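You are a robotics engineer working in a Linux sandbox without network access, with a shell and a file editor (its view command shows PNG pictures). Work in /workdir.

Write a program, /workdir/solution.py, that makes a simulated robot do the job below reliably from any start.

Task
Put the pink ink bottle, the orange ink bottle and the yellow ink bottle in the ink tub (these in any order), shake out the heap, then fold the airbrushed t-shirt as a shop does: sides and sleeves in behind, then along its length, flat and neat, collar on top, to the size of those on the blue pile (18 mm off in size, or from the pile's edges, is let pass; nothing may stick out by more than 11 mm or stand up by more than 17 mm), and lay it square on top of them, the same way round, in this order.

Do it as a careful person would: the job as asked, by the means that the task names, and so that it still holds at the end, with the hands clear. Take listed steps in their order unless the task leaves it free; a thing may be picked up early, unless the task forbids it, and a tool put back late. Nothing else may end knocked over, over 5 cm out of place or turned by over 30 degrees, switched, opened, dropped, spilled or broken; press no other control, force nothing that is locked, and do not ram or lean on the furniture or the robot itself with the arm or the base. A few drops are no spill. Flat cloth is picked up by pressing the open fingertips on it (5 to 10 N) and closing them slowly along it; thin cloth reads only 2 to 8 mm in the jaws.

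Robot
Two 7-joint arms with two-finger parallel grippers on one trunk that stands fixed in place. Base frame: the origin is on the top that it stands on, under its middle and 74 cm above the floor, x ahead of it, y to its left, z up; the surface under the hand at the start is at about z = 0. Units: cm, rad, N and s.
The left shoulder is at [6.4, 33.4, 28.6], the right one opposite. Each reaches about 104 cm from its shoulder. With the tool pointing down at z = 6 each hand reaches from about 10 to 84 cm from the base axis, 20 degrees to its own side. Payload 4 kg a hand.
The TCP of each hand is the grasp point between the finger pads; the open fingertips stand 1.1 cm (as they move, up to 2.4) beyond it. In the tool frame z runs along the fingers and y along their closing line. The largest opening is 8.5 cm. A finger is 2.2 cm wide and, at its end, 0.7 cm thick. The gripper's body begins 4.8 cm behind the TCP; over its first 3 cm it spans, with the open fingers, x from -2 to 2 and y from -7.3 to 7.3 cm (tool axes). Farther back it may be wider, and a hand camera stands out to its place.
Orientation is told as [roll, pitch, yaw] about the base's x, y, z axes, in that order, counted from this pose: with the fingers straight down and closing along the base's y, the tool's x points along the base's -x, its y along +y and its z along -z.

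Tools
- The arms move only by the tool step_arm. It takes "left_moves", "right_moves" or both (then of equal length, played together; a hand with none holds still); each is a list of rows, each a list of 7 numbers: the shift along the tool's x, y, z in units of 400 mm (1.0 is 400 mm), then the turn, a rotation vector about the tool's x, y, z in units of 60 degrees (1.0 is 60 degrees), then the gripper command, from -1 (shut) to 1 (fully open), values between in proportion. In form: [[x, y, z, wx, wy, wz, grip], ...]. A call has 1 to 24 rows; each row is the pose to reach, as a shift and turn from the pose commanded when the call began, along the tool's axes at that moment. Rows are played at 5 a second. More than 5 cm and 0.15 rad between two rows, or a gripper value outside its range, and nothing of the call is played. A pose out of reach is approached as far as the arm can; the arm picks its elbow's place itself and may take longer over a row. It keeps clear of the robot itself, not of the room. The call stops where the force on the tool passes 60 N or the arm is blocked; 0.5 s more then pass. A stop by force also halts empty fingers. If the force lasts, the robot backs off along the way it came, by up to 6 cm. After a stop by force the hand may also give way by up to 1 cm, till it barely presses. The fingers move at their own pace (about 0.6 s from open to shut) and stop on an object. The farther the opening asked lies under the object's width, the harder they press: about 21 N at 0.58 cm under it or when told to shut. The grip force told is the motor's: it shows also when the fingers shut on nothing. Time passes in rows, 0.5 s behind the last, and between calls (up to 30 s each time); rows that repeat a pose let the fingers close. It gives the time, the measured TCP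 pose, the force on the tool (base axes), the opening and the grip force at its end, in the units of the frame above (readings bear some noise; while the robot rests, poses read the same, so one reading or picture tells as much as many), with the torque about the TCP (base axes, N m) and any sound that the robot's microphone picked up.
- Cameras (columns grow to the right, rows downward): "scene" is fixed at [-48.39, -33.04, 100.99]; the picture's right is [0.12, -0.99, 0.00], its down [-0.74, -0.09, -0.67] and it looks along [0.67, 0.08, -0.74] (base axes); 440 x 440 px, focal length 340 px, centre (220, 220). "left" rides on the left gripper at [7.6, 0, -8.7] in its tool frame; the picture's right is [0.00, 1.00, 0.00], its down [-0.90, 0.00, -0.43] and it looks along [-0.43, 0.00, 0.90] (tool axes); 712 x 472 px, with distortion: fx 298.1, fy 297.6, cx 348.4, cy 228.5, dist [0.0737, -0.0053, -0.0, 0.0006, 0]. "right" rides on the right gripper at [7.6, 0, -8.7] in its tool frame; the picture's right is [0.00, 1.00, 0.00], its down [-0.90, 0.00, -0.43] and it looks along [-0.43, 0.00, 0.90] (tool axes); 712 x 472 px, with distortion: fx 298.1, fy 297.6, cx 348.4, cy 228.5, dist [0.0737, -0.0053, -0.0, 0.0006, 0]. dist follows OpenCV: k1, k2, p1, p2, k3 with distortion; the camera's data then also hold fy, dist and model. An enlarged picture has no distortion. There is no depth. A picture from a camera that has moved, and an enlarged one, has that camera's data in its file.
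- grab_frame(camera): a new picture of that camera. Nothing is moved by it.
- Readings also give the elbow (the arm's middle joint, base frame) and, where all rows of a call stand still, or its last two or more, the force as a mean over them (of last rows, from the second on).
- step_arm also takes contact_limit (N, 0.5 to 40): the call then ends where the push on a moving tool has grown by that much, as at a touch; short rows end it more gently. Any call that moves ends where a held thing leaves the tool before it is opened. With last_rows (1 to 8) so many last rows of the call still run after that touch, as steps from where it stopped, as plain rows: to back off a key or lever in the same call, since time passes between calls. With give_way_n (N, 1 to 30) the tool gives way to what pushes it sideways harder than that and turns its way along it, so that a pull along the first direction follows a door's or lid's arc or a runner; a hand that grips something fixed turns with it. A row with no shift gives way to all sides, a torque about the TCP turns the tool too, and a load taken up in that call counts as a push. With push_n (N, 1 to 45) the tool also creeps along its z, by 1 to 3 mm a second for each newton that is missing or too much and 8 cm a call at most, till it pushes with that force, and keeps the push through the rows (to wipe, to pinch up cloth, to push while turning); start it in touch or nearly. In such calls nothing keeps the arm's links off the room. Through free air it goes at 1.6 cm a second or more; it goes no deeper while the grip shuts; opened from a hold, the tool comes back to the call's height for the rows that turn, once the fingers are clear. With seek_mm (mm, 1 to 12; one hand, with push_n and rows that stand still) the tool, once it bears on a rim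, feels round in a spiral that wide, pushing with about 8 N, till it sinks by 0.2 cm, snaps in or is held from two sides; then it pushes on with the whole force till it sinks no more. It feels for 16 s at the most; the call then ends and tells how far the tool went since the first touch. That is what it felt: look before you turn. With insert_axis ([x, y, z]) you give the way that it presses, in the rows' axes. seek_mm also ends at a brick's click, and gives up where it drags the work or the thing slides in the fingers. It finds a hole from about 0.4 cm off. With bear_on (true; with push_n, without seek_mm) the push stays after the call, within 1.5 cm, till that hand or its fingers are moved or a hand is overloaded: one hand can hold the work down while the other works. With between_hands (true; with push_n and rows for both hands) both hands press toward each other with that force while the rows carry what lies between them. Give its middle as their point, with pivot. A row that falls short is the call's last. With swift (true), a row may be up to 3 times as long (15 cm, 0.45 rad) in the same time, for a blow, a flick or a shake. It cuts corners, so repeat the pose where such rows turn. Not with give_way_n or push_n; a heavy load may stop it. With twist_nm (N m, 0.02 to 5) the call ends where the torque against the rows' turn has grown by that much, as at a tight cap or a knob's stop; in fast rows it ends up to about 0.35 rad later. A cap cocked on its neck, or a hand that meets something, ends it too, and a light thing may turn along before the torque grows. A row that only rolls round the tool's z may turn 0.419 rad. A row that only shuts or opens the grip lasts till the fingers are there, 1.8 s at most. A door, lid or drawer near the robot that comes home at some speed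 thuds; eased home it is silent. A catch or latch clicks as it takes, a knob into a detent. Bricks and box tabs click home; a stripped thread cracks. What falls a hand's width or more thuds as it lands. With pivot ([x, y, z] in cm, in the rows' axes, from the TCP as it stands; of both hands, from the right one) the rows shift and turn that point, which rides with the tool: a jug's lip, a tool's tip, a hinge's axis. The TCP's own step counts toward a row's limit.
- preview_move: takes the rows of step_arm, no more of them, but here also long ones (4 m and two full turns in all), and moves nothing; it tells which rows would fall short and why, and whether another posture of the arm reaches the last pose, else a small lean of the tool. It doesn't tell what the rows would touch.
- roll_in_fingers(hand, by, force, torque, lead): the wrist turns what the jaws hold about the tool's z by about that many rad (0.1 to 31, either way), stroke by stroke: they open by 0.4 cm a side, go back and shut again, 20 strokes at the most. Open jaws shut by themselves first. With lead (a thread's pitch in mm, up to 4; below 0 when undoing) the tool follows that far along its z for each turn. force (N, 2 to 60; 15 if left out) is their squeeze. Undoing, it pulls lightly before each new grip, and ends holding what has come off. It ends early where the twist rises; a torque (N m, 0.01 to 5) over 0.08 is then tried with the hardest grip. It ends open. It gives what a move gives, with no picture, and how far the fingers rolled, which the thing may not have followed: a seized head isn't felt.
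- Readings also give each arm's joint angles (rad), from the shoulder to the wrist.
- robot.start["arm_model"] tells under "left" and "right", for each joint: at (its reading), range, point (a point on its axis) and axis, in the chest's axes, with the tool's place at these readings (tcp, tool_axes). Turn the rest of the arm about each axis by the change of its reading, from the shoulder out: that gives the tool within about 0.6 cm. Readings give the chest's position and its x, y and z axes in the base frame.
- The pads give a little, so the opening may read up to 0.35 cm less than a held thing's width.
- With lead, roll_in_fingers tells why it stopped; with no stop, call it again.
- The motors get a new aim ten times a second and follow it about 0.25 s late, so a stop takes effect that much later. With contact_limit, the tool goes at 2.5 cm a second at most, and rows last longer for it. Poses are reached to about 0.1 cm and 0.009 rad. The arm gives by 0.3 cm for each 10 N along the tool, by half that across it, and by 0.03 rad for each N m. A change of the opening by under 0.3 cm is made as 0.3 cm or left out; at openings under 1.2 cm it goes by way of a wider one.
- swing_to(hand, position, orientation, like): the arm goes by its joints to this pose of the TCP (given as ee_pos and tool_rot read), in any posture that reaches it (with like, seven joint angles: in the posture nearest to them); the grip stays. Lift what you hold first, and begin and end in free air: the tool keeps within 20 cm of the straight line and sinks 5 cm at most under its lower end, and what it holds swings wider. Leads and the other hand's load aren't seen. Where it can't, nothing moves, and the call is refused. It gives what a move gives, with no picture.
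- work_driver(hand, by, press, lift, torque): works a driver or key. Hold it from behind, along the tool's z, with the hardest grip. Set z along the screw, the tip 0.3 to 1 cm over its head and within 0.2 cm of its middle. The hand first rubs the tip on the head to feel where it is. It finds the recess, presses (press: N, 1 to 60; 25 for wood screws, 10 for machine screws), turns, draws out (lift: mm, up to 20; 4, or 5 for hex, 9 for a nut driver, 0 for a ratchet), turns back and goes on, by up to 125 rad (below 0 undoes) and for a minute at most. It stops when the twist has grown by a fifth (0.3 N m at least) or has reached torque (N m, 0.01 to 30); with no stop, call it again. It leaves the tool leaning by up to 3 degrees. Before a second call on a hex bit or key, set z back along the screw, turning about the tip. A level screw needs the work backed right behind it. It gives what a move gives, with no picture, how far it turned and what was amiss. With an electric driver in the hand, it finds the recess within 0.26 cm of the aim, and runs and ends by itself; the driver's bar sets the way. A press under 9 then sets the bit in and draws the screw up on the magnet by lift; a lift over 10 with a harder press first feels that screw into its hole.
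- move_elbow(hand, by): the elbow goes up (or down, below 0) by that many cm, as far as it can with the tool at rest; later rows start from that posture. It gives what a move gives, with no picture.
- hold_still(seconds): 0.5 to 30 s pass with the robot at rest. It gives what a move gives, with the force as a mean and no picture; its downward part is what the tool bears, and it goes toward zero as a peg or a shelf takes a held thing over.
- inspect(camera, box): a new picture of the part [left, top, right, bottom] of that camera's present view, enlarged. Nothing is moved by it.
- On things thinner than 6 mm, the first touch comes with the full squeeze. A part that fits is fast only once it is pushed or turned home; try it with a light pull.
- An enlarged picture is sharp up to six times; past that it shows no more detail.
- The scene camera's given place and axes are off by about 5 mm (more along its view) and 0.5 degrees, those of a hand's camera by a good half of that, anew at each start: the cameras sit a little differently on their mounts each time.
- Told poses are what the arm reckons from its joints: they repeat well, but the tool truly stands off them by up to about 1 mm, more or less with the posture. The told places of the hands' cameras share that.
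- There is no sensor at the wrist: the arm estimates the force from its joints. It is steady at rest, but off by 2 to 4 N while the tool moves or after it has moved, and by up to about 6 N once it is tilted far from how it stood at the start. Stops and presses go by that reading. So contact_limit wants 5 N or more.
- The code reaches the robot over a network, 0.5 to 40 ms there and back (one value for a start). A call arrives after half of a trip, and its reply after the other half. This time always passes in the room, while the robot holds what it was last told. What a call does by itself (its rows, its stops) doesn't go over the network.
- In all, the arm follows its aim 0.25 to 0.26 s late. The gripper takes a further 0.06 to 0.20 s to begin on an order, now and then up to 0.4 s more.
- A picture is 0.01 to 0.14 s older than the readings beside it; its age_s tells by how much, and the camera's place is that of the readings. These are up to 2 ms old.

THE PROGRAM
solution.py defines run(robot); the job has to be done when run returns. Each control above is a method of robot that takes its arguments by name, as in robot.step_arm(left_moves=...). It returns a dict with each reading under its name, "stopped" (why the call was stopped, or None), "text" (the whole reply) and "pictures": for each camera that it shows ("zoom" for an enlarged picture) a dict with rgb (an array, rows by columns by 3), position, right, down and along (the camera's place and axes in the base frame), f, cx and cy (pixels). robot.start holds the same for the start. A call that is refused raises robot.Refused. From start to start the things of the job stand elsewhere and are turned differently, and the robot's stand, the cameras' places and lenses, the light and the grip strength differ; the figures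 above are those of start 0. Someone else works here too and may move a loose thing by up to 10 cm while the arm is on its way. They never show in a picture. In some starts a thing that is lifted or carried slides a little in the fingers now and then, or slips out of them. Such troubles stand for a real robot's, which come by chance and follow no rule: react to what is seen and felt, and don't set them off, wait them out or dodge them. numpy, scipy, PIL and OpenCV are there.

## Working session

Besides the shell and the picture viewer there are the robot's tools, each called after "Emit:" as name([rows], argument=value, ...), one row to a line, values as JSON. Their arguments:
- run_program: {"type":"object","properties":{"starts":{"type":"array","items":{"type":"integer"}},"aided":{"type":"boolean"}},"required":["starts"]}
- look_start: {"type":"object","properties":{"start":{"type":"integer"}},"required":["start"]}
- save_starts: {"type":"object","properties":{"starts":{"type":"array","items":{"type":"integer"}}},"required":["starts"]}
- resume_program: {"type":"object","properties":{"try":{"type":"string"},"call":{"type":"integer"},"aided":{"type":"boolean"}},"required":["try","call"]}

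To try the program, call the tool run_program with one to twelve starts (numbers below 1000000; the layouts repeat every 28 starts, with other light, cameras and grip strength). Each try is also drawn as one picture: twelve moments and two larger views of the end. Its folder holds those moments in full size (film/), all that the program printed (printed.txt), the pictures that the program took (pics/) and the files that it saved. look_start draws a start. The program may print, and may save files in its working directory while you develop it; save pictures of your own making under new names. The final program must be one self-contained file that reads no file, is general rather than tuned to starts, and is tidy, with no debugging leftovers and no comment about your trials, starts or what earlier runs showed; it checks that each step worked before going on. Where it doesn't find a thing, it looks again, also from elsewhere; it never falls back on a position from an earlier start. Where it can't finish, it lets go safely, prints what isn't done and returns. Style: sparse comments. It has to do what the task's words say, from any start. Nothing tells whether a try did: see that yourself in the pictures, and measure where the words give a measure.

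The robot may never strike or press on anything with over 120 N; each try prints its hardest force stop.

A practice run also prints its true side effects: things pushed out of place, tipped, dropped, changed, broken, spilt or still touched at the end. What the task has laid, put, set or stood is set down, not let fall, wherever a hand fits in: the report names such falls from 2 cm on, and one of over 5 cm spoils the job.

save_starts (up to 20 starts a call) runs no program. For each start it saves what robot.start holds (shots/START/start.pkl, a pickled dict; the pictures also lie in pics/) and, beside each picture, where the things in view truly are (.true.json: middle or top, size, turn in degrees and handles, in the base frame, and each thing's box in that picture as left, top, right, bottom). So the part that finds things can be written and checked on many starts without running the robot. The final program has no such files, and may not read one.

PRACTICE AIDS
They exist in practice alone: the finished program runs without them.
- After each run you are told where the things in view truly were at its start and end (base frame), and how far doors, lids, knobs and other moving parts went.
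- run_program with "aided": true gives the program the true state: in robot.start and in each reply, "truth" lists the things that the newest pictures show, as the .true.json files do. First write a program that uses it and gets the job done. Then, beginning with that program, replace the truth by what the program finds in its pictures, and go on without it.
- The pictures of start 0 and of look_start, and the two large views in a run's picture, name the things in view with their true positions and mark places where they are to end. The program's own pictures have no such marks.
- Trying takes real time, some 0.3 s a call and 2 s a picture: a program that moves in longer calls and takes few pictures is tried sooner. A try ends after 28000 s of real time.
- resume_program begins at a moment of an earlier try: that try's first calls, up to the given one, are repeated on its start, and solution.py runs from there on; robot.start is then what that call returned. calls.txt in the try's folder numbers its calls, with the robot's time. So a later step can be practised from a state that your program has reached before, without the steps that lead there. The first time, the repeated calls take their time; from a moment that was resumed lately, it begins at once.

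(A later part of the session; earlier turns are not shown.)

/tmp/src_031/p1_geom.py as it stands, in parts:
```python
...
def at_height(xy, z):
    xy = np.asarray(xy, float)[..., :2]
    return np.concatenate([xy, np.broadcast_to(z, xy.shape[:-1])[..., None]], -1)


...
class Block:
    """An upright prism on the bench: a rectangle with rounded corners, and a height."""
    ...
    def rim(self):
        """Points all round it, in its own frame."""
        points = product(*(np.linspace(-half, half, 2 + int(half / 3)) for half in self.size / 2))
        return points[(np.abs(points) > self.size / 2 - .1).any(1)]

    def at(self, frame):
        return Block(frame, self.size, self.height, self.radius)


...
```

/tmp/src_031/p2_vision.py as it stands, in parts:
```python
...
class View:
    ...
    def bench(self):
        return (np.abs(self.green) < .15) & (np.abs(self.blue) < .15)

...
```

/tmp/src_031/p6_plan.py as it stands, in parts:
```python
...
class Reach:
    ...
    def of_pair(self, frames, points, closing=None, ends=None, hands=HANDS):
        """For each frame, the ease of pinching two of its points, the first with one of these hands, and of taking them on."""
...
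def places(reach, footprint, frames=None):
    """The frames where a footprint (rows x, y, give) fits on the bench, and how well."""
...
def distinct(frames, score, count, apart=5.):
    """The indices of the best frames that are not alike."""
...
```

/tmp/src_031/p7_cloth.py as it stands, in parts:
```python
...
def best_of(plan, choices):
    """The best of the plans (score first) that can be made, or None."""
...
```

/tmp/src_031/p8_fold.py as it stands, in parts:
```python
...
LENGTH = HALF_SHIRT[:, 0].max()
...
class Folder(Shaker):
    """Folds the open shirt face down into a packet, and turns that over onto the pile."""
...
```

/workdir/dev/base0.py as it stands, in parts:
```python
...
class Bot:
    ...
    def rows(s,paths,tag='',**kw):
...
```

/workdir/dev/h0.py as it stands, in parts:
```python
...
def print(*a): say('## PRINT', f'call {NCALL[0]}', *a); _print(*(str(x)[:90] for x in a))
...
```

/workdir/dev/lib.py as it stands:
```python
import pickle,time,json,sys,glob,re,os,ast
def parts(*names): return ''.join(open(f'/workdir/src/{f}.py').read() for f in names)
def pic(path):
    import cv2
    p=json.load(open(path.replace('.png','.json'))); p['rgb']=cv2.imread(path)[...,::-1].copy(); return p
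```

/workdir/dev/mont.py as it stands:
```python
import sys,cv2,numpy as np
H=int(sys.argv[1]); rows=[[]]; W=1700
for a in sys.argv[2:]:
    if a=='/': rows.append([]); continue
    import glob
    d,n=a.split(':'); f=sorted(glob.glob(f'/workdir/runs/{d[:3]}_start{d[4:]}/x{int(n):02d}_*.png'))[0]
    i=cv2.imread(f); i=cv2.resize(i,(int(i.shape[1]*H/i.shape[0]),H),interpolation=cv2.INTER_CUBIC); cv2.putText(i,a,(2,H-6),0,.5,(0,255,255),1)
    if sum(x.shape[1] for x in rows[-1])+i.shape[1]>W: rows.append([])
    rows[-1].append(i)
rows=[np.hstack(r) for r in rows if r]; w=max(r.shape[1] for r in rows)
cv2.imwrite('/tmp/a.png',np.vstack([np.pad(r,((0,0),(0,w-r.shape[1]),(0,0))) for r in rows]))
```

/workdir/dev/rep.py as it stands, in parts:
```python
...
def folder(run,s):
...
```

```bash
cd /workdir; sed -n 1,124p src/p6_plan.py; sed -n '/^def plan_slide/,$p' src/p6_plan.py; cat dev/t_pipe.py
```

```text
# ---------------------------------------------------------------- planning what the hands do with cloth

class Reach:
    """Rasters of the free part of the bench, and of how easily each hand gets to a place or pinches there."""
    HEIGHTS, CLOSINGS = (3., 30., 55., 72.), 12

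    def __init__(self, room):
        self.room, self.grid = room, Grid(room.bench.corners(), 18, 3.)
        self.ease, self.pinch_ease, self.fine = {}, {}, Grid(room.bench.corners(), 18, 1.)
        posts = [room.things[name].distance(self.fine.xy) for name in (*HANDS, 'mast')]
        self.space = np.minimum(room.free(self.fine.xy, ignore=('pile',)), np.min(posts, 0) - 2)
        self.kept_free = room.things['pile']
        self.headroom = np.min(posts + [room.wall_gap(self.fine.xy)], 0) - 2
        spots = to_world(room.bench.frame, product(*(np.arange(-half, half, 2.) for half in room.bench.size / 2)))
        self.spots = spots[room.free(spots, ignore=('pile',)) > 1]
        self.frames = np.concatenate([at_height(self.spots, room.bench.frame[2] + turn) for turn in np.arange(36) * np.pi / 18])
        near = room.bench.distance(self.grid.xy) < 18
        for hand in HANDS:
            az = azimuth(hand, self.grid.xy[near])
            for z in self.HEIGHTS:
                leans = np.arange(-.3, .76, .15) if z < 10 else np.arange(0, 1.6, .25)
                options = state(self.grid.xy[near], z, az, leans[:, None, None] * heading(az), 4.)
                ease = np.minimum(room.margin(hand, options, ignore=('pile',)), 8.) - (z < 10) * 7 * np.abs(leans)[:, None]
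                self.ease[hand, z] = np.full(near.shape, -30.)
                self.ease[hand, z][near] = ease.max(0)
            self.pinch_ease[hand] = self.rate_pinches(hand)

    def rate_pinches(self, hand):
        near = (self.room.bench.distance(self.grid.xy) < 4) & (self.ease[hand, 3.] > -8)
        xy, table = self.grid.xy[near], np.full((self.CLOSINGS, *near.shape), -30.)
        az, leans = azimuth(hand, xy), np.array([-.7, -.45, -.22, 0, .22, .45, .7])[:, None]
        for k in range(2 * self.CLOSINGS):
            yaw = az + wrap(k * np.pi / self.CLOSINGS + np.pi / 2 - az)
            lean = leans[..., None] * heading(yaw)
            margin = self.room.margin(hand, state(xy - 2.2 * lean, 2.5, yaw, lean, 4.5), ignore=('pile',))
            score = np.minimum(margin, 6) - 7 * np.abs(leans) - .3 * np.abs(yaw - az)
            table[k % self.CLOSINGS][near] = np.maximum(table[k % self.CLOSINGS][near], score.max(0))
        table = np.max([table, np.roll(table, 1, 0) - 1, np.roll(table, -1, 0) - 1], 0)
        return np.concatenate([table, table[:1]])

    def free(self, xy, give=0.):
        """The room for cloth to lie here; it may overlap other things by the give, but has to keep off the tub."""
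        space = np.minimum(self.fine.sample(self.space, xy, -20.), self.kept_free.distance(xy))
        return np.minimum(space + give, 2 * self.room.things['tub'].distance(xy) - 4)

    def tall(self, xy, overhang):
        """The room for cloth to hang here, which may be that far beyond the bench."""
        return np.minimum(self.fine.sample(self.headroom, xy, -20.), overhang - self.room.bench.distance(xy))

    def of(self, hand, xy, z=3.):
        level = min(self.HEIGHTS, key=lambda height: abs(height - z))
        return self.grid.sample(self.ease[hand, level], xy, -30.)

    def of_pinch(self, hand, xy, closing):
        index = [closing % np.pi * self.CLOSINGS / np.pi, *((xy - self.grid.origin) / self.grid.cell).T]
        return ndimage.map_coordinates(self.pinch_ease[hand], index, order=1, cval=-30.)

    def of_pair(self, frames, points, closing=None, ends=None, hands=HANDS):
        """For each frame, the ease of pinching two of its points, the first with one of these hands, and of taking them on."""
        options = []
        for first in hands:
            ease = []
            for pair, direction in [(points, closing)] + ([] if ends is None else [(ends, None)]):
                spots = dict(zip((first, OTHER[first]), (to_world(frames, point) for point in pair)))
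                ease.append(uncrossed(spots['left'], spots['right']) + 3)
                ease += [self.of(hand, xy) if direction is None else self.of_pinch(hand, xy, frames[:, 2] + direction)
                         for hand, xy in spots.items()]
            options.append(np.min(ease, 0))
        return np.max(options, 0)


def uncrossed(left, right):
    """Positive where the hands can stand at these two points without the arms crossing."""
    left, right = np.asarray(left)[..., :2], np.asarray(right)[..., :2]
    gaps = []
    for hand, own, foreign in (('left', left, right), ('right', right, left)):
        arm = own - SHOULDER[hand][:2]
        t = np.clip(((foreign - SHOULDER[hand][:2]) * arm).sum(-1) / (1e-6 + (arm ** 2).sum(-1)), 0, 1)
        side = (unit(perp(arm)) * (foreign - own)).sum(-1) * (1 if hand == 'right' else -1)
        gaps.append(norm(SHOULDER[hand][:2] + t[..., None] * arm - foreign) * np.where((side < 0) & (t < 1), -1, 1))
    return np.minimum(*gaps) - 12


def pinches(room, hand, xy, closing, slack, opening, step, ignore):
    """For each way round, the best states that put both fingertips on the point, closing about along a direction.

    The finger that lies ahead in that direction stands higher by the step."""
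    found = []
    for flip in (0., np.pi):
        turn, lean = product(np.linspace(-slack, slack, 5), np.arange(-.75, .76, .075)).T
        az = azimuth(hand, xy)
        yaw = az + wrap(closing + np.pi / 2 + flip - az) + turn
        leans = lean[:, None] * heading(yaw) + step / opening * heading(closing + turn)
        tip = tip_length(opening)
        options = state(xy - tip * np.sinc(lean / np.pi)[:, None] * leans,
                        step / 2 * (1 + 1.4 / opening) + tip * np.cos(norm(leans)) + .9 * np.abs(np.sin(lean)), yaw, leans, opening)
        margin = np.minimum(room.margin(hand, options, ignore=ignore), room.margin(hand, changed(options, (0, 0, 9))))
        score = np.minimum(margin, 6) + 3 * np.minimum(margin - 1, 0) - 7 * np.abs(lean) - 2.5 * np.abs(turn) - .5 * np.abs(yaw - az)
        best = [i for i in np.argsort(-score)[:45] if margin[i] > 0]
        if best:
            found.append((score[best], options[best]))
    return found


def grips(room, points, closings, slack, opening, hands=HANDS, step=0., ignore=()):
    """Ways to pinch one point or two, the first with one of these hands: (score, {hand: state}), in the points' order."""
    def ways(hand, i):
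        return pinches(room, hand, points[i], closings[i], slack, opening, step, ignore)

    if len(points) == 1:
        return [(scores[0], {hand: states[0]}) for hand in hands for scores, states in ways(hand, 0)]
    found = []
    for first in hands:
        if uncrossed(*(points if first == 'left' else points[::-1])) > -6:
            for (one, a), (two, b) in itertools.product(ways(first, 0), ways(OTHER[first], 1)):
                gap = arm_gap(posture(first, a)[1][:, None], posture(OTHER[first], b)[1])
                score = .5 * np.minimum(one[:, None], two) + .25 * (one[:, None] + two) + np.minimum(gap - 3, 0) - 99 * (gap < 0)
                i, j = np.unravel_index(score.argmax(), score.shape)
                if gap[i, j] > 0:
                    found.append((score[i, j], {first: a[i], OTHER[first]: b[j]}))
    return found


def plan_slide(room, frames, spots, z, ignore=()):
    """The score and the keys of hands that press on these spots of a thing and take it through the frames."""
    def ways(hand, spot):
        xy = to_world(frames[0], spot)
        yaw, lean = product(azimuth(hand, xy) + np.arange(-2.4, 2.5, .3), np.arange(-.6, .61, .15)).T
        leans, tip = lean[:, None] * heading(yaw), tip_length(8.)
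        keys = riding(state(xy - tip * leans, z + tip * np.cos(lean) + .9 * np.abs(np.sin(lean)), yaw, leans, 8.), frames)
        margin = room.margin(hand, keys, ignore=ignore).min(1)
        score = np.minimum(margin, 5) - 99 * (margin < 0) - 6 * np.abs(lean) - .3 * np.abs(keys[..., 3] - azimuth(hand, keys)).max(1)
        return [(score[i], keys[i]) for i in np.argsort(-score)[:6]]

    options = []
    for hands in (HANDS, HANDS[::-1]):
        for choice in itertools.product(*map(ways, hands, spots)):
            keys = {hand: k for hand, (_, k) in zip(hands, choice)}
            gap = arm_gap(*(posture(hand, k)[1] for hand, k in keys.items())).min() if len(keys) == 2 else 9.
            options.append((min(score for score, _ in choice) + min(gap - 3, 0) - 99 * (gap < 0), keys))
    return max(options, key=lambda option: option[0])


class Routes:
    """The ways on which hands that press on some spots of a flat thing can slide it to a goal: (frame, score)."""
    LINK = 3.8

    def __init__(self, reach, frames, fit, spots, goals):
        self.room, self.spots = reach.room, spots
        ease = np.concatenate([reach.of_pair(frames, spots, hands=[hand]) if len(spots) == 2 else reach.of(hand, frames)
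                               for hand in HANDS])
        fit, layers = np.tile(fit, 2), np.repeat([0, 1], len(frames))
        usable = (ease > 0) & (fit > -3.5)
        self.frames, self.layers = np.tile(frames, (2, 1))[usable], layers[usable]
        toll = (1 + np.maximum(3 - fit, 0) + .7 * np.maximum(5 - ease, 0))[usable]
        points, count = self.embedded(self.frames, self.layers), len(self.frames)
        self.tree = spatial.cKDTree(points)
        i, j = self.tree.query_pairs(self.LINK, output_type='ndarray').T
        links = [(i, j, .006 * norm(points[i] - points[j]) * (toll[i] + toll[j]) + .8 * (self.layers[i] != self.layers[j]))]
        for (goal, score), layer in itertools.product(goals, (0, 1)):
            distance, node = self.tree.query(self.embedded(goal, layer))
            if distance < 1:
                links.append(([count], [node], [max(6 - score, .01)]))
        i, j, weight = map(np.concatenate, zip(*links))
        graph = sparse.csr_matrix((weight, (i, j)), (count + 1, count + 1))
        self.cost, self.following = dijkstra(graph, False, count, True)

    def embedded(self, frames, layers):
        return np.concatenate([at_height(frames, layers * (self.LINK - .05)), 14 * heading(frames[..., 2])], -1)

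    def entry(self, frames, count=1):
        """For each frame, the score of the best route from there, and its first node."""
        distance, nodes = np.concatenate([self.tree.query(self.embedded(frames, layer), np.arange(count) + 1, distance_upper_bound=14)
                                          for layer in (0, 1)], -1)
        nodes = nodes.astype(int)
        score = np.maximum(5 - self.cost[nodes] - .25 * distance, -30.)
        return score.max(-1), np.take_along_axis(nodes, score.argmax(-1)[..., None], -1)[..., 0]

    def leg(self, frame):
        """The keys of the next slide from a frame."""
        score, node = self.entry(frame, 200)
        if score <= -30:
            raise Failed('the shirt cannot be slid anywhere')
        nodes = [node]
        while self.following[nodes[-1]] < len(self.frames) and self.layers[self.following[nodes[-1]]] == self.layers[node]:
            nodes.append(self.following[nodes[-1]])
        way = np.vstack([frame, self.frames[nodes]])
        way[:, 2] = np.unwrap(way[:, 2])
        for _ in range(8):
            way[1:-1] = (way[:-2] + 2 * way[1:-1] + way[2:]) / 4
        options = []
        for share in (1., .75, .5, .3):
            part = way[:max(2, round(share * len(way)))]
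            part = part[np.unique(np.linspace(0, len(part) - 1, 10).round().astype(int))]
            score, keys = plan_slide(self.room, part, self.spots, 1.2)
            options.append((score + 8 * share, keys))
        score, keys = max(options, key=lambda option: option[0])
        if score < -20:
            raise Failed('the shirt cannot be slid on')
        return keys
import sys; sys.path.insert(0,'/workdir/dev')
from rep import *
def outline_of(poly,frame,printed=True):
    o=resampled(to_world(frame,poly),.5); return dict(outline=o,printed=to_world(frame,PRINT_AT+product(np.arange(-6,6,.3),np.arange(-6,6,.3))) if printed else np.zeros((0,2)))
FULL=np.vstack([HALF_SHIRT,HALF_SHIRT[-2:0:-1]*[1,-1]])
def put(f,poly,frame,printed=False):
    f.shirt=shirt_of(outline_of(poly,frame,printed)); f.shirt.z=.5; f.match=Match(f.shirt,frame)
def rect(b): return np.array([[1,1],[-1,1],[-1,-1],[1,-1]])*b.size/2
for s in map(int,sys.argv[1:]):
    t0=time.time(); rig,f=folder(None,s); T=lambda fr:f'({rig.tab(fr)[0]:.0f},{rig.tab(fr)[1]:.0f},{np.degrees(angle(rig.tab(to_world(fr,[1,0]))-rig.tab(fr))):.0f})'
    print(f'== {s} init {time.time()-t0:.0f}s L',rig.tab(SHOULDER['left']),'R',rig.tab(SHOULDER['right']),'work',T(f.work.frame),f.hand_order,{k[0][0]+str(k[1]):float(round(v,1)) for k,v in f.prospects.items()},f'{f.rate_work_place(f.work,0)[0]:.1f}',flush=True)
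    # open shirts: where a side lay would put them, both ways round
    for side in (1,-1):
        held=np.array([HEM_CORNER+[1.4,-1.4],SHOULDER_SEAM+[-2,-.6]]); F=lay_frame(*held); fp=footprint_of(F,4.)
        frames,base=places(f.reach,fp*[1,side,1]); e=f.reach.of_pair(frames,to_local(F,fold_line(-1))*[1,side],side*(np.pi/2-F[2]),to_local(F,held)*[1,side],hands=['left' if side>0 else 'right'])
        i=(np.minimum(e,5)+base).argmax(); S=shifted(frames[i],to_local(F,[0,0])*[1,side],-side*F[2]); put(f,FULL,S,True); t0=time.time(); out=f' open {T(S)}'
        try:
            sc,lay=f.plan_first_fold(-side,-99); m=side
            F=lay_frame(*fold_line(1)); S=shifted(lay.frame,to_local(F,[0,-1.5])*[1,m],-m*F[2]); out+=f' fold1 {lay.score:.1f} {T(S)} run {-lay.way[0,0]:.0f}'
            half=FULL.copy(); half[:,1]=np.minimum(half[:,1]*m,10.8)*m; half=np.array([p for p,q in zip(half,FULL) if q[1]*m<18]); put(f,half,S)
            sd,cr,flat=f.creased_side(); p=best_of(f.plan_side_fold,[(sd,cr)]); out+=f' side {p and round(p[0],1)}'
            strip=Block(shifted(cr,[24.2,-sd*f.width/2]),[48.5,21.3],3); f.slide=lambda k,*a:f.rig.aim.update({h:x[-1] for h,x in k.items()})
            def sf(fr,l):
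                global out; b=Block(fr,[48.5,21.3] if l>35 else [23.6,22],3); put(f,rect(b),fr); out+=f'>{T(fr)}'; return b
            f.see_folded=sf; out+=' strip'; strip,_=f.bring(sf(strip.frame,48),f.strip_routes,f.plan_length_fold); out+=f' len {f.plan_length_fold(strip)[0]:.1f} packet'
            pk,_=f.bring(sf(shifted(strip.frame,[12.3,0]),24),f.packet_routes,f.plan_onto_pile); sc,lay=f.plan_onto_pile(pk); out+=f' onto {sc:.1f} turn {lay.turn:.1f}'
        except Failed as e: out+=f' FAILED {e}'
        print(out,f'{time.time()-t0:.0f}s',flush=True)
```

```bash
cd /workdir; cat > dev/t_lf.py <<'E'
import sys; sys.path.insert(0,'/workdir/dev')
from rep import *
for s in map(int,sys.argv[1:]):
    Folder.plan_ahead=lambda s:None
    rig,f=folder(None,s); print('==',s,'tub',rig.room.things['tub'].xy,'pile',f.home.frame,'bench',rig.room.bench.frame)
    strip=Block([0,0,0],[LENGTH,f.width],3.); frames,fit=places(f.reach,at_height(strip.rim(),0.))
    ease=f.reach.of_pair(frames, [[-23, 8.5], [-23, -8.5]], 0., [[26, 8.5], [26, -8.5]]); up=f.reach.of_pair(frames,[[26, 8.5], [26, -8.5]])
    e=ease+np.minimum(fit-2,0); rows=[]
    for i in distinct(frames,e,70,8.):
        p=best_of(f.plan_length_fold,[(strip.at(frames[i]),False)])
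        if p:
            lean=[k[-2,4:6]@p[3] for k in p[2].values()]
            rows.append((p[0]-20*max(max(lean)-.45,0),f'{frames[i]} e {ease[i]:.1f} up {up[i]:.1f} fit {fit[i]:.1f} score {p[0]:.1f} lean {np.round(lean,2).tolist()}'))
    for r in sorted(rows,reverse=True)[:22]: print(f'{r[0]:.1f}',r[1])
E
(python3 dev/t_lf.py 23 18 > /tmp/l1.txt &  python3 dev/t_lf.py 15 11 > /tmp/l2.txt; wait); cat /tmp/l1.txt /tmp/l2.txt
```

```text
== 23 tub [29.6  4.6] pile [37.2 81.4 -3. ] bench [15.5 15.5  1.6]
4.2 [23.5 -2.   4. ] e -11.3 up -11.3 fit -3.0 score 4.2 lean [0.22, 0.15]
3.5 [35.5 14.   7.3] e 4.1 up 4.1 fit -6.2 score 3.5 lean [-0.11, 0.33]
2.0 [ 39.5 -28.    4.4] e -5.7 up -5.7 fit -9.1 score 3.2 lean [-0.5, 0.51]
0.4 [ 31.5 -32.    4.2] e -6.5 up -6.5 fit 2.6 score 4.6 lean [-0.31, 0.66]
0.2 [29.5 -6.   4.7] e -2.7 up -2.7 fit 0.5 score 1.1 lean [-0.47, 0.5]
0.2 [29.5 16.   1.6] e 0.8 up 0.8 fit -0.5 score 4.0 lean [0.64, -0.51]
-0.0 [31.5 -4.   5.1] e 3.2 up 6.3 fit 1.8 score 1.2 lean [0.22, 0.51]
-0.0 [35.5 32.   2.1] e -6.7 up -6.7 fit -7.8 score 4.3 lean [0.66, -0.49]
-3.4 [ 25.5 -32.    4.7] e -7.3 up -7.3 fit 1.8 score 3.8 lean [-0.47, 0.81]
-3.8 [23.5 -4.   7.3] e -0.3 up 6.7 fit -4.2 score -2.9 lean [0.5, 0.04]
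-4.6 [ 33.5 -32.    4.7] e -11.3 up -11.3 fit 2.8 score 2.2 lean [-0.29, 0.79]
-4.7 [ 39.5 -38.    4.5] e -17.7 up -17.7 fit 1.2 score 4.8 lean [-0.23, 0.92]
-5.0 [ 41.5 -30.    4.7] e -13.4 up -13.4 fit 1.1 score 0.3 lean [-0.35, 0.72]
== 18 tub [16.7  5.3] pile [ 19.5 -70.1   0.2] bench [34.5 -6.   1.6]
4.5 [34.5 -8.   4.2] e -2.5 up -2.5 fit -1.0 score 4.5 lean [-0.03, 0.39]
4.5 [40.5 12.   7.5] e 3.6 up 3.6 fit 1.5 score 4.5 lean [-0.4, 0.28]
3.2 [ 34.5 -14.    4.5] e -2.6 up -0.7 fit 1.0 score 4.5 lean [-0.49, 0.51]
1.8 [36.5  2.   7.7] e -1.2 up 5.9 fit 1.0 score 1.8 lean [-0.52, 0.25]
1.4 [46.5 18.   7.3] e -2.8 up -2.8 fit 1.0 score 4.2 lean [-0.19, 0.59]
1.4 [36.5 24.   1.7] e -0.8 up -0.8 fit 3.1 score 2.7 lean [0.51, -0.52]
1.4 [40.5  4.   7.3] e 4.6 up 4.8 fit 1.1 score 4.8 lean [0.62, 0.29]
0.7 [36.5 10.   1.6] e -1.2 up 4.7 fit -4.0 score 0.7 lean [0.43, -0.51]
0.6 [40.5 20.   7.7] e -0.3 up -0.3 fit 1.5 score 3.4 lean [0.59, -0.48]
0.3 [ 38.5 -24.    5.6] e 1.3 up 1.6 fit 1.3 score 0.3 lean [0.44, 0.02]
0.3 [34.5 30.   2.1] e -4.6 up -4.4 fit 4.0 score 4.6 lean [0.66, -0.29]
-0.1 [ 32.5 -24.    4.5] e 0.2 up 0.9 fit 1.3 score 3.9 lean [-0.49, 0.65]
-0.2 [34.5 -6.   7.3] e 1.1 up 7.2 fit 1.1 score -0.2 lean [-0.24, 0.08]
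-0.9 [40.5 28.   6.1] e -0.4 up -0.4 fit 3.5 score -0.9 lean [0.19, 0.18]
-1.1 [38.5 -0.   4.2] e 2.6 up 2.6 fit 1.1 score -1.1 lean [-0.44, 0.1]
-1.3 [42.5 30.   3. ] e -1.6 up -1.6 fit 4.0 score -1.3 lean [0.22, 0.36]
-1.8 [40.5 36.   6.3] e -0.0 up -0.0 fit 3.3 score -1.8 lean [0.2, 0.3]
-2.0 [ 40.5 -36.    6.3] e -0.0 up -0.0 fit 3.3 score -2.0 lean [0.3, 0.2]
-3.0 [46.5 22.   6.1] e -6.5 up -6.5 fit 2.3 score -2.1 lean [0.47, 0.49]
-3.0 [ 38.5 -20.    4.9] e 1.2 up 1.2 fit -6.3 score 2.7 lean [-0.48, 0.74]
-4.2 [ 36.5 -26.    5.2] e -3.3 up -3.3 fit 3.7 score -1.2 lean [0.6, -0.15]
-4.4 [22.5 -6.   1.9] e 1.7 up 1.7 fit -6.8 score -4.4 lean [-0.0, -0.23]
== 15 tub [32.   7.9] pile [40.  78.8 -3.1] bench [15.2 15.8  1.6]
2.9 [27.5 -2.   4.4] e -3.0 up -3.0 fit -1.2 score 2.9 lean [-0.38, 0.38]
2.6 [35.5 -4.   5.1] e 1.8 up 6.0 fit -0.2 score 2.6 lean [0.23, -0.47]
-0.4 [29.5 20.   1.7] e -2.3 up -2.3 fit 1.6 score 2.4 lean [0.59, -0.56]
-0.5 [ 37.5 -28.    4.4] e -4.7 up -4.7 fit -3.4 score 0.8 lean [-0.49, 0.51]
-0.8 [ 29.5 -30.    4.4] e -4.5 up -4.5 fit 3.4 score 2.7 lean [-0.38, 0.63]
-0.9 [31.5 -6.   4.7] e -1.8 up 0.2 fit 1.3 score -0.9 lean [-0.47, 0.43]
-0.9 [29.5 -2.   7.7] e -2.1 up 5.3 fit 1.5 score -0.9 lean [-0.46, 0.11]
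-1.7 [ 33.5 -28.    4.7] e -5.7 up -5.7 fit 3.9 score 2.1 lean [-0.29, 0.64]
-4.2 [ 25.5 -28.    4.7] e -1.6 up -1.6 fit 1.9 score 0.2 lean [-0.44, 0.67]
-4.2 [ 41.5 -28.    4.7] e -10.7 up -10.7 fit 3.2 score 1.1 lean [-0.37, 0.71]
-4.2 [ 35.5 -36.    4.4] e -15.2 up -15.2 fit 1.6 score 4.8 lean [-0.47, 0.9]
-4.6 [ 33.5 -36.    4.7] e -16.9 up -16.9 fit 4.0 score 5.1 lean [-0.21, 0.93]
-4.7 [33.5 18.   7.7] e 3.0 up 3.1 fit 2.9 score 4.1 lean [0.89, -0.4]
-5.3 [ 27.5 -22.    5.6] e -2.3 up 4.7 fit 1.8 score -5.3 lean [0.22, -0.1]
-6.0 [25.5 -4.   7.3] e -0.2 up 5.1 fit -3.1 score -5.0 lean [0.5, 0.05]
-7.7 [ 31.5 -18.    2.4] e -3.0 up -3.0 fit -6.5 score -7.7 lean [0.43, 0.21]
-8.3 [ 25.5 -38.    4.4] e -14.6 up -14.6 fit 1.5 score 3.2 lean [-0.08, 1.02]
-8.5 [ 25.5 -36.    4.7] e -13.1 up -13.1 fit 1.6 score 1.7 lean [-0.19, 0.96]
-15.2 [ 31.5 -38.    5.2] e -15.0 up -15.0 fit 1.6 score -6.3 lean [0.9, -0.22]
== 11 tub [29.8  3.2] pile [34.  81.6 -3.1] bench [15.2 16.2  1.6]
2.8 [35.  12.5  7.3] e 4.2 up 4.6 fit -5.5 score 2.8 lean [-0.42, 0.3]
0.4 [33.  -5.5  5.1] e 3.5 up 5.9 fit 3.4 score 0.4 lean [0.14, -0.47]
0.2 [31.  -9.5  4.7] e -0.4 up -0.4 fit -3.7 score 1.2 lean [-0.48, 0.5]
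-0.3 [27.  16.5  1.7] e -8.5 up -8.5 fit -1.4 score -0.3 lean [0.44, -0.52]
-0.5 [35.  30.5  2.1] e -4.6 up -4.6 fit -8.6 score 3.8 lean [0.66, -0.29]
-0.5 [ 33.  -31.5   4.2] e -5.9 up -5.9 fit 0.5 score 3.7 lean [-0.33, 0.66]
-1.8 [ 25.  -31.5   4.5] e -6.3 up -6.3 fit -0.3 score 3.5 lean [-0.45, 0.71]
-2.6 [33.  16.5  7.7] e 2.5 up 3.6 fit -5.1 score 3.3 lean [0.74, -0.45]
-4.0 [ 33.  -33.5   4.7] e -13.1 up -13.1 fit 2.5 score 2.7 lean [-0.21, 0.79]
-4.6 [25.  -5.5  7.3] e -1.0 up 6.8 fit -6.8 score -3.9 lean [0.48, 0.05]
-8.7 [35.  42.5  1.9] e -18.2 up -18.2 fit 1.9 score 3.1 lean [1.04, 0.14]
-9.9 [ 41.  -31.5   4.7] e -15.1 up -15.1 fit 0.7 score -0.2 lean [0.94, -0.11]
-12.2 [25.  38.5  1.6] e -16.5 up -16.5 fit 1.2 score -2.0 lean [0.96, -0.39]
-15.2 [25.  38.5  1.9] e -15.2 up -15.2 fit 2.0 score -6.5 lean [0.89, -0.29]
-16.4 [ 35.  -31.5   5.1] e -10.7 up -10.7 fit 0.9 score -6.9 lean [0.93, -0.14]
```

```bash
cd /workdir; for s in 33 37 39 55 42 47 52; do ls runs/031_start$s | grep -E "^x.*png" | grep -v look| tr '\n' ' '; echo; done; grep -n "def rim" -A8 src/p1_geom.py; grep -n "^def places" -A16 src/p6_plan.py
```

```text
x01_pile.png x14_folded.png x16_folded.png x18_folded.png x19_pile.png x21_folded.png x22_pile.png x23_pile.png x24_pile.png x25_pile.png x26_pile.png x27_pile.png 
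x01_pile.png x13_folded.png x15_folded.png x17_folded.png x18_pile.png x20_folded.png x21_pile.png x22_pile.png x23_pile.png x24_pile.png x25_pile.png 
x01_pile.png x09_folded.png x11_folded.png x12_pile.png x14_folded.png x15_pile.png x16_pile.png x17_pile.png x18_pile.png x19_pile.png x20_pile.png 
x01_pile.png x12_folded.png x14_folded.png x16_folded.png x17_pile.png x18_pile.png x19_pile.png x20_pile.png x21_pile.png x22_pile.png 
x01_pile.png x09_folded.png x11_folded.png x13_folded.png x14_pile.png x16_folded.png x17_pile.png x18_pile.png x19_pile.png x20_pile.png x21_pile.png 
x01_pile.png x12_folded.png x14_folded.png x16_folded.png x17_pile.png x18_pile.png x19_pile.png x20_pile.png 
x01_pile.png x16_folded.png x18_folded.png x20_folded.png x21_pile.png x23_folded.png x24_pile.png x25_pile.png x26_pile.png x27_pile.png x28_pile.png x29_pile.png x30_pile.png x31_pile.png 
229:    def rim(self):
230-        """Points all round it, in its own frame."""
231-        points = product(*(np.linspace(-half, half, 2 + int(half / 3)) for half in self.size / 2))
232-        return points[(np.abs(points) > self.size / 2 - .1).any(1)]
233-
234-    def at(self, frame):
235-        return Block(frame, self.size, self.height, self.radius)
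236-
237-
235:def places(reach, footprint, frames=None):
236-    """The frames where a footprint (rows x, y, give) fits on the bench, and how well."""
237-    frames = reach.frames if frames is None else frames
238-    space = np.full(len(frames), 4.)
239-    for x, y, give in footprint[np.argsort(-norm(footprint[:, :2]))]:
240-        space = np.minimum(space, reach.free(to_world(frames, [x, y]), give))
241-        frames, space = frames[space > -2.5], space[space > -2.5]
242-    return frames, space + 2 * np.minimum(space - 1, 0)
243-
244-
245-def distinct(frames, score, count, apart=5.):
246-    """The indices of the best frames that are not alike."""
247-    score, found = score.copy(), []
248-    while len(found) < count and len(score) and score.max() > -40:
249-        found.append(score.argmax())
250-        best = frames[found[-1]]
251-        score[(norm(frames[:, :2] - best[:2]) < apart) & (np.abs(wrap(frames[:, 2] - best[2])) < apart / 25)] = -np.inf
```

```bash
cd /workdir; python3 dev/mont.py 330 031.33:12 031.33:14 031.33:18 031.33:26 / 031.37:11 031.37:13 031.37:17 031.37:20 031.37:25 / 031.39:7 031.39:9 031.39:11 031.39:14 031.39:19 / 031.55:10 031.55:12 031.55:16 031.55:21
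```

```text
(no output)
```

View /tmp/a.png

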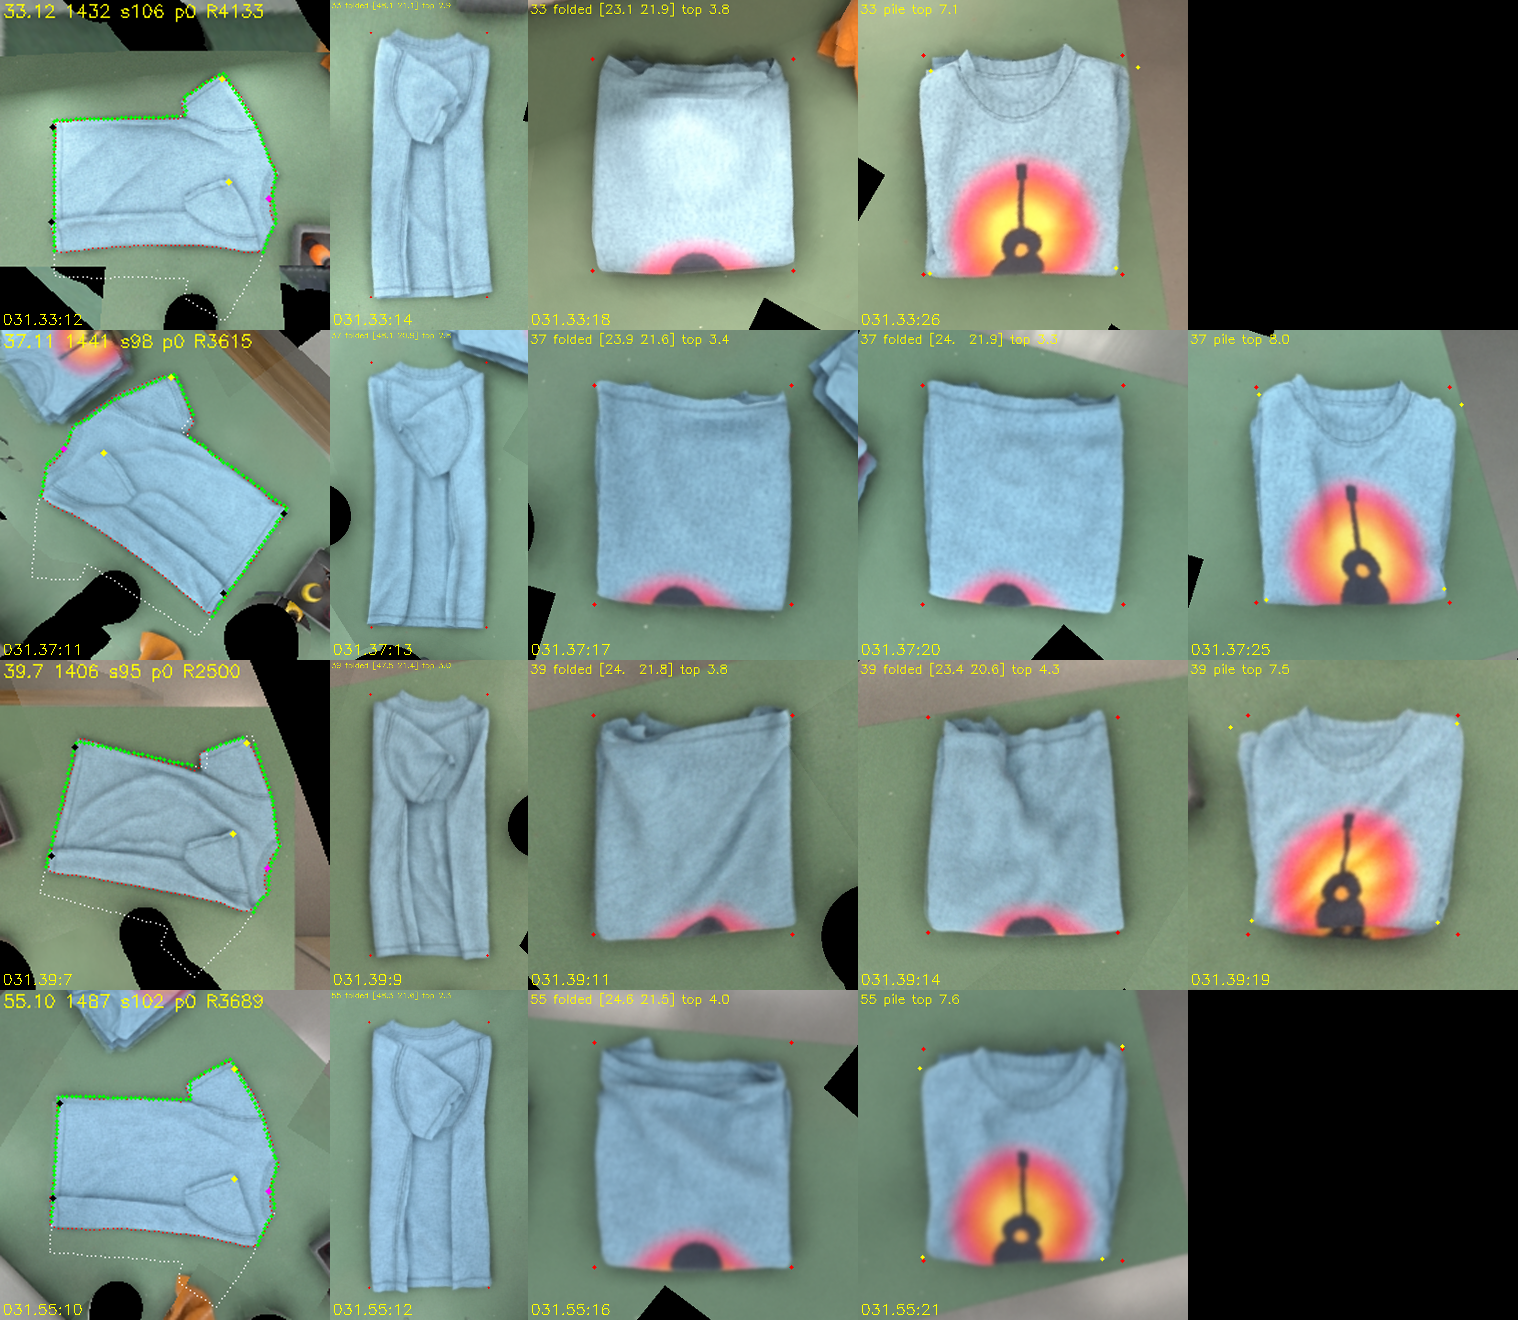

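```bash
cd /workdir; cat dev/h0.py; cat dev/e17.py; cat dev/mk.sh; ls dev/e*.py; cat dev/e16.py; cat src/p9_run.py; grep -n "^def fit_leans" -A34 src/*.py | cut -d- -f3-
```

```text
import os, re
TUB_SPOTS = np.array([[-3.4, -2.4], [3.4, -2.4], [0., 2.6]])
V = {}
class TimeUp(BaseException): pass
K = int(re.search(r'start(\d+)', os.getcwd()).group(1)); NP = [0]; CUR = {}
def shirt_truth(rig):
    t = truth(rig, 'airbrushed t-shirt'); return t[0] if t else None
def save(name, im): NP[0] += 1; cv2.imwrite(f'x{NP[0]:02d}_{name}.png', im[..., ::-1])
def view_data(views):
    return [dict(rgb=v.rgb, position=v.position, right=v.axes[0], down=v.axes[1], along=v.axes[2], f=v.focal[0], fy=v.focal[1], cx=v.centre[0], cy=v.centre[1], dist=v.dist, hand=v.hand, hiders=v.hiders, colour=v.bench_colour) for v in views]
def flat(views, frame, name, text, z, size=(30, 18), cell=.1, boxes=(), extra=None):
    local = product(np.arange(size[0], -size[0], -cell), np.arange(size[1], -size[1], -cell)).reshape(int(round(2 * size[0] / cell)), -1, 2)
    class G: xy = to_world(frame, local)
    M = Mosaic(G, views, z); im = np.stack([M(lambda w: w.rgb[..., k]) for k in range(3)], -1).astype(np.uint8).copy()
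    for pts, col in boxes:
        for p in (size - to_local(frame, np.array(pts))) / cell: cv2.circle(im, (int(p[1]), int(p[0])), 2, col, -1)
    cv2.putText(im, f'{K} {name} {text}', (2, 14), 0, .45, (255, 255, 0), 1); save(name, im)
    dump(f'v{NP[0]:02d}', dict(frame=frame, views=view_data(views), extra=extra))
def zoom(f, xy, z, name, half=70):
    v = f.rig.view('scene'); uv = v.pixel(at_height(xy, z)); b = np.clip([uv[0] - half, uv[1] - half, uv[0] + half, uv[1] + half], 0, 439).astype(int).tolist()
    if b[2] - b[0] > 30 and b[3] - b[1] > 30: save(name, f.rig.call('inspect', camera='scene', box=b)['pictures']['zoom']['rgb'])
def note(*a):
    if a[0] == 'tick':
        if time.time() - T0 > LIMIT: raise TimeUp()
    elif a[0] == 'trace': say(traceback.format_exc())
    elif a[0] == 'room':
        save_room(a[1].room); say('## ROOM', NCALL[0], f'R={time.time()-T0:.0f}')
    elif a[0] == 'bottle':
        b = a[1].room.things[a[2]]; say('## BOTTLE', NCALL[0], a[2], b.frame, b.height, np.array(a[3]), [(t['centre'], t['yaw'], t['tilt']) for t in truth(a[1], a[2] + ' ink bottle')])
    elif a[0] in ('tub', 'tub held'):
        say('##', a[0], NCALL[0], *a[2:], [(t['top'], t['yaw']) for t in truth(a[1], 'ink tub inside')])
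    elif a[0] == 'hang':
        if V.get('hang_pics'):
            s = a[1].rig.aim; zoom(a[1], middle(s), max(s['left'][2], s['right'][2]) / 2, 'hang', 75)
    elif a[0] == 'pinched':
        if V.get('hang_pics'): hand_pics(a[1], 'pinched')
    elif a[0] == 'measured':
        f, b = a[1:3]; t = shirt_truth(f.rig) or {}
        say('## MEASURED', NCALL[0], *a[3:], 'true', t.get('size'), t.get('top_z'))
        flat([v for v in f.shirt.views if v.hand], b.frame, 'folded', f"{b.size.round(1)} top {t.get('top_z')}", f.shirt.z, (30, 18) if b.size[0] > 35 else (18, 18), boxes=[(b.corners(), (255, 0, 0))])
    elif a[0] == 'pile':
        f, pile, match, views = a[1:]; t = shirt_truth(f.rig) or {}; tp = truth(f.rig, 'folded t-shirt')
        say('## PILE', NCALL[0], pile.frame, pile.size, round(match, 2), [(x['centre'], x['yaw'], x.get('size')) for x in tp])
        on = t and pile.distance(np.array(t['centre'])) < 0
        if on: say('## PLACED top', t.get('top_z'), 'size', t.get('size'), 'corners', to_local(pile.frame, t['corners']).ravel(), 'own', to_local(pile.frame, t['own_corners'] + [t['neck']]).ravel(), [c[2] for c in t['own_corners'] + [t['neck']]])
        flat(views, pile.frame, 'pile', f"top {t.get('top_z') if on else ''}", pile.height - 1.6, (18, 18), boxes=[(pile.corners(), (255, 0, 0))] + ([(t['corners'], (255, 255, 0))] if on else []), extra=dict(shirt=t, pile=tp))
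    else:
        say('##', f'R={time.time()-T0:.0f}', f'call {NCALL[0]}', *a)
_look = Handler.look
def _look2(self, near, z=.5):
    _look(self, near, z); t = shirt_truth(self.rig); m = self.match
    say('## LOOK', NP[0] + 1, f'call {NCALL[0]} R={time.time()-T0:.0f} area {self.shirt.area:.0f} score {m.score:.0f} print {m.print_seen:.0f} frame', m.frame, {k: t.get(k) for k in ('own_corners', 'neck', 'lies_open', 'top_z', 'size')} if t else None)
    save('look', draw(self.shirt, m, t if t and 'own_corners' in t else None, f'{K}.{NP[0]+1} {self.shirt.area:.0f} s{m.score:.0f} p{m.print_seen:.0f} R{time.time()-T0:.0f}'))
    dump(f'x{NP[0]:02d}', dict(outline=self.shirt.outline, printed=self.shirt.printed, frame=m.frame, truth=t, call=NCALL[0]))
Handler.look = _look2
_print = print
def print(*a): say('## PRINT', f'call {NCALL[0]}', *a); _print(*(str(x)[:90] for x in a))
def save_room(room, name='room'):
    dump(name, {k: dict(v.__dict__) for k, v in dict(room.things, bench=room.bench).items()})
def resumed(robot, near=None, z=.5, path=None, quick=False):
    rig = Rig(robot); rig.dazzled = dict(left=False, right=False); d = pickle.load(open(path or f'/workdir/rooms/{K % 28}.pkl', 'rb')); T = {}
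    for k, v in d.items():
        o = (Block if 'frame' in v else Lump).__new__(Block if 'frame' in v else Lump); o.__dict__.update(v); T[k] = o
    b = T.pop('bench'); rig.room = room = Room(b, [np.sign(to_local(b.frame, T['heap'].xy)[1])]); room.things.update(T)
    if not path:
        for i, k in zip(INKS, TUB_SPOTS): room.things[i] = standing(to_world(room.things['tub'].frame, k))
    see = Folder.see_pile
    if quick: Folder.see_pile = lambda s, *a: s.room.things['pile']
    f = Folder(rig); Folder.see_pile = see
    if near is not None: f.look(near, z)
    return f
def guarded(body):
    def run(robot):
        try: body(robot)
        except TimeUp: say('## TIME UP'); _print('time up')
        except Exception as e: say(traceback.format_exc()); _print('error', repr(e)[:150])
    return run
def stereo(f, frame, z, name, size=(16, 16)):
    rig = f.rig; best = None
    for hand in HANDS:
        az = azimuth(hand, frame[:2]); out, roll, up = product(np.arange(0, .9, .1), np.arange(-1.2, 1.3, .3), [24, 28, 32]).T
        s = state(np.zeros((len(out), 2)), 0., az + roll, out[:, None] * heading(az)); axes = tool_axes(s)
        look = axes @ unit(CAMERA_AXES[2] - .3 * CAMERA_AXES[1]); s[:, :3] = at_height(frame[:2], z) - up[:, None] * look - axes @ CAMERA_AT
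        side = np.pad(4.5 * axes[:, :, 1], ((0, 0), (0, 4))); m = np.min([rig.room.margin(hand, s + k * side) for k in (-1, 1)], 0)
        sc = np.minimum(m, 3) - 6 * (1 + look[:, 2]) - .1 * up - 9 * (s[:, 2] < z + 8) - .01 * rig.effort(hand, s); i = sc.argmax()
        if best is None or sc[i] > best[0]: best = sc[i], hand, s[i], side[i]
    _, hand, s, side = best; rig.travel(hand, s - side, sight=at_height(to_world(frame, 10 * product([-1, 0, 1], [-1, 0, 1])), z + 8)); views = []
    for k in (-1, 0, 1):
        if k > -1: rig.play(rig.script(hand).to({hand: s + k * side}).wait(1))
        views.append(rig.view(hand))
    t = shirt_truth(rig) or {}; flat([views[1], views[0], views[2]], frame, name, f"top {t.get('top_z')}", z, size)
def placed(f, pile):
    rig = f.rig; stereo(f, pile.frame, 6., 'end'); t = shirt_truth(rig) or {}
    say('## PLACED', NCALL[0], 'top', t.get('top_z'), 'corners', to_local(pile.frame, t['corners']).ravel(), 'own', to_local(pile.frame, t['own_corners'] + [t['neck']]).ravel(), [c[2] for c in t['own_corners'] + [t['neck']]], t['centre'][2], [(x['centre'], x['yaw']) for x in truth(rig, 'folded t-shirt')], pile.frame, pile.size)
    zoom(f, pile.xy, 5., 'side', 55)
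def hand_pics(f, name):
    ims = [f.rig.view(h).rgb[130:400, 200:500] for h in HANDS]; save(name, np.hstack(ims))
def quick(robot, pile):
    Folder.plan_ahead = lambda s: None
    f = resumed(robot, quick=True); f.room.things['pile'] = f.reach.kept_free = f.work = f.home = pile; return f
_run = run
run = guarded(_run)
#!/bin/bash
# usage: mk.sh "starts list" limit parts...
cd /workdir; S=$1; L=$2; shift; shift
cat "$@" > solution.py; echo "STARTS=[$S]; LIMIT=$L" >> solution.py; python -m py_compile solution.py && wc -l solution.py
dev/e1.py
dev/e10.py
dev/e11.py
dev/e12.py
dev/e13.py
dev/e14.py
dev/e15.py
dev/e16.py
dev/e17.py
dev/e18.py
dev/e2.py
dev/e3.py
dev/e4.py
dev/e5.py
dev/e6.py
dev/e7.py
dev/e8.py
dev/e9.py
dev/ed.py
def body(robot):
    f = quick(robot, Block([64.98, 30.12, 2.63], [23.4, 21.2], 4.3)); pile = f.work; f.home = pile.at([65.86, 34.5, 2.51])
    f.shirt = None
    say('## NEAT', f.square_up(pile)); placed(f, pile)
    f.home = pile.at([65.86, 40., 2.51]); f.return_pile(); say('## BACK', f.room.things['pile'].frame); placed(f, f.room.things['pile'])
    f.home = pile.at([65.86, 34.5, 2.51]); f.work = pile = Block(f.room.things['pile'].frame, pile.size, 4.3)
    f.good_places = [[40, 0]]; f.shirt = Shirt(Room(f.room.bench, f.room.walls), [f.view_pile()], pile.xy, 5.5); f.clear_pile(pile)
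run = guarded(body)


# ---------------------------------------------------------------- the job

def run(robot):
    rig = Rig(robot)
    to_do = ['put the ink bottles in the tub', 'shake out the t-shirt, fold it and lay it neatly on the pile']
    try:
        look_round(rig)
        note('room', rig)
        tidy_bottles(rig)
        del to_do[0]
        note('checkpoint bottles')
        if Folder(rig).fold_and_stack():
            del to_do[0]
        to_do.append('make sure that the bottles are still in the tub')
        tidy_bottles(rig)
        del to_do[-1]
    except Exception as trouble:
        note('trace')
        print('Stopped:', trouble)
    for hand in HANDS:
        if rig.aim[hand][6] < OPEN or rig.aim[hand][2] < 14:
            rig.let_go(hand)
    print('Not done: ' + '; '.join(to_do) if to_do else 'Done.')
src/p1_geom.py:321:def fit_leans(room, hand, keys, fixed=(0,), other=None, ignore=(), wish=0.):
    """The keys with smooth leans, as near the wished ones as keeps the arm clear and in reach, and their cost."""
    keys = np.asarray(keys, float)
    out = heading(azimuth(hand, keys))[:, None]
    options = np.repeat(keys[:, None], len(LEANS), 1)
    wish = np.broadcast_to(wish, (len(keys), 2))[:, None]
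    options[..., 4:6] = wish + LEANS[:, :1] * out + LEANS[:, 1:] * perp(out)
    options[..., :2] += tips_of(keys)[:, None] - tips_of(options)
    for i in fixed:
        options[i] = keys[i]
    margin = room.margin(hand, options, None if other is None else other[..., None, :, :], ignore)
    cost = norm(options[..., 4:6] - wish) ** 2 + .12 * np.maximum(5 - margin, 0) ** 2
    total, links = cost[0], []
    for i in range(1, len(keys)):
        length = max(norm(keys[i, :3] - keys[i - 1, :3]), 1.)
        step = total[:, None] + 40 / length * norm(options[i - 1, :, None, 4:6] - options[i, None, :, 4:6]) ** 2
        links.append(step.argmin(0))
        total = step.min(0) + cost[i]
    chosen = [total.argmin()]
    for link in links[::-1]:
        chosen.append(link[chosen[-1]])
    return options[np.arange(len(keys)), chosen[::-1]], total.min()
```

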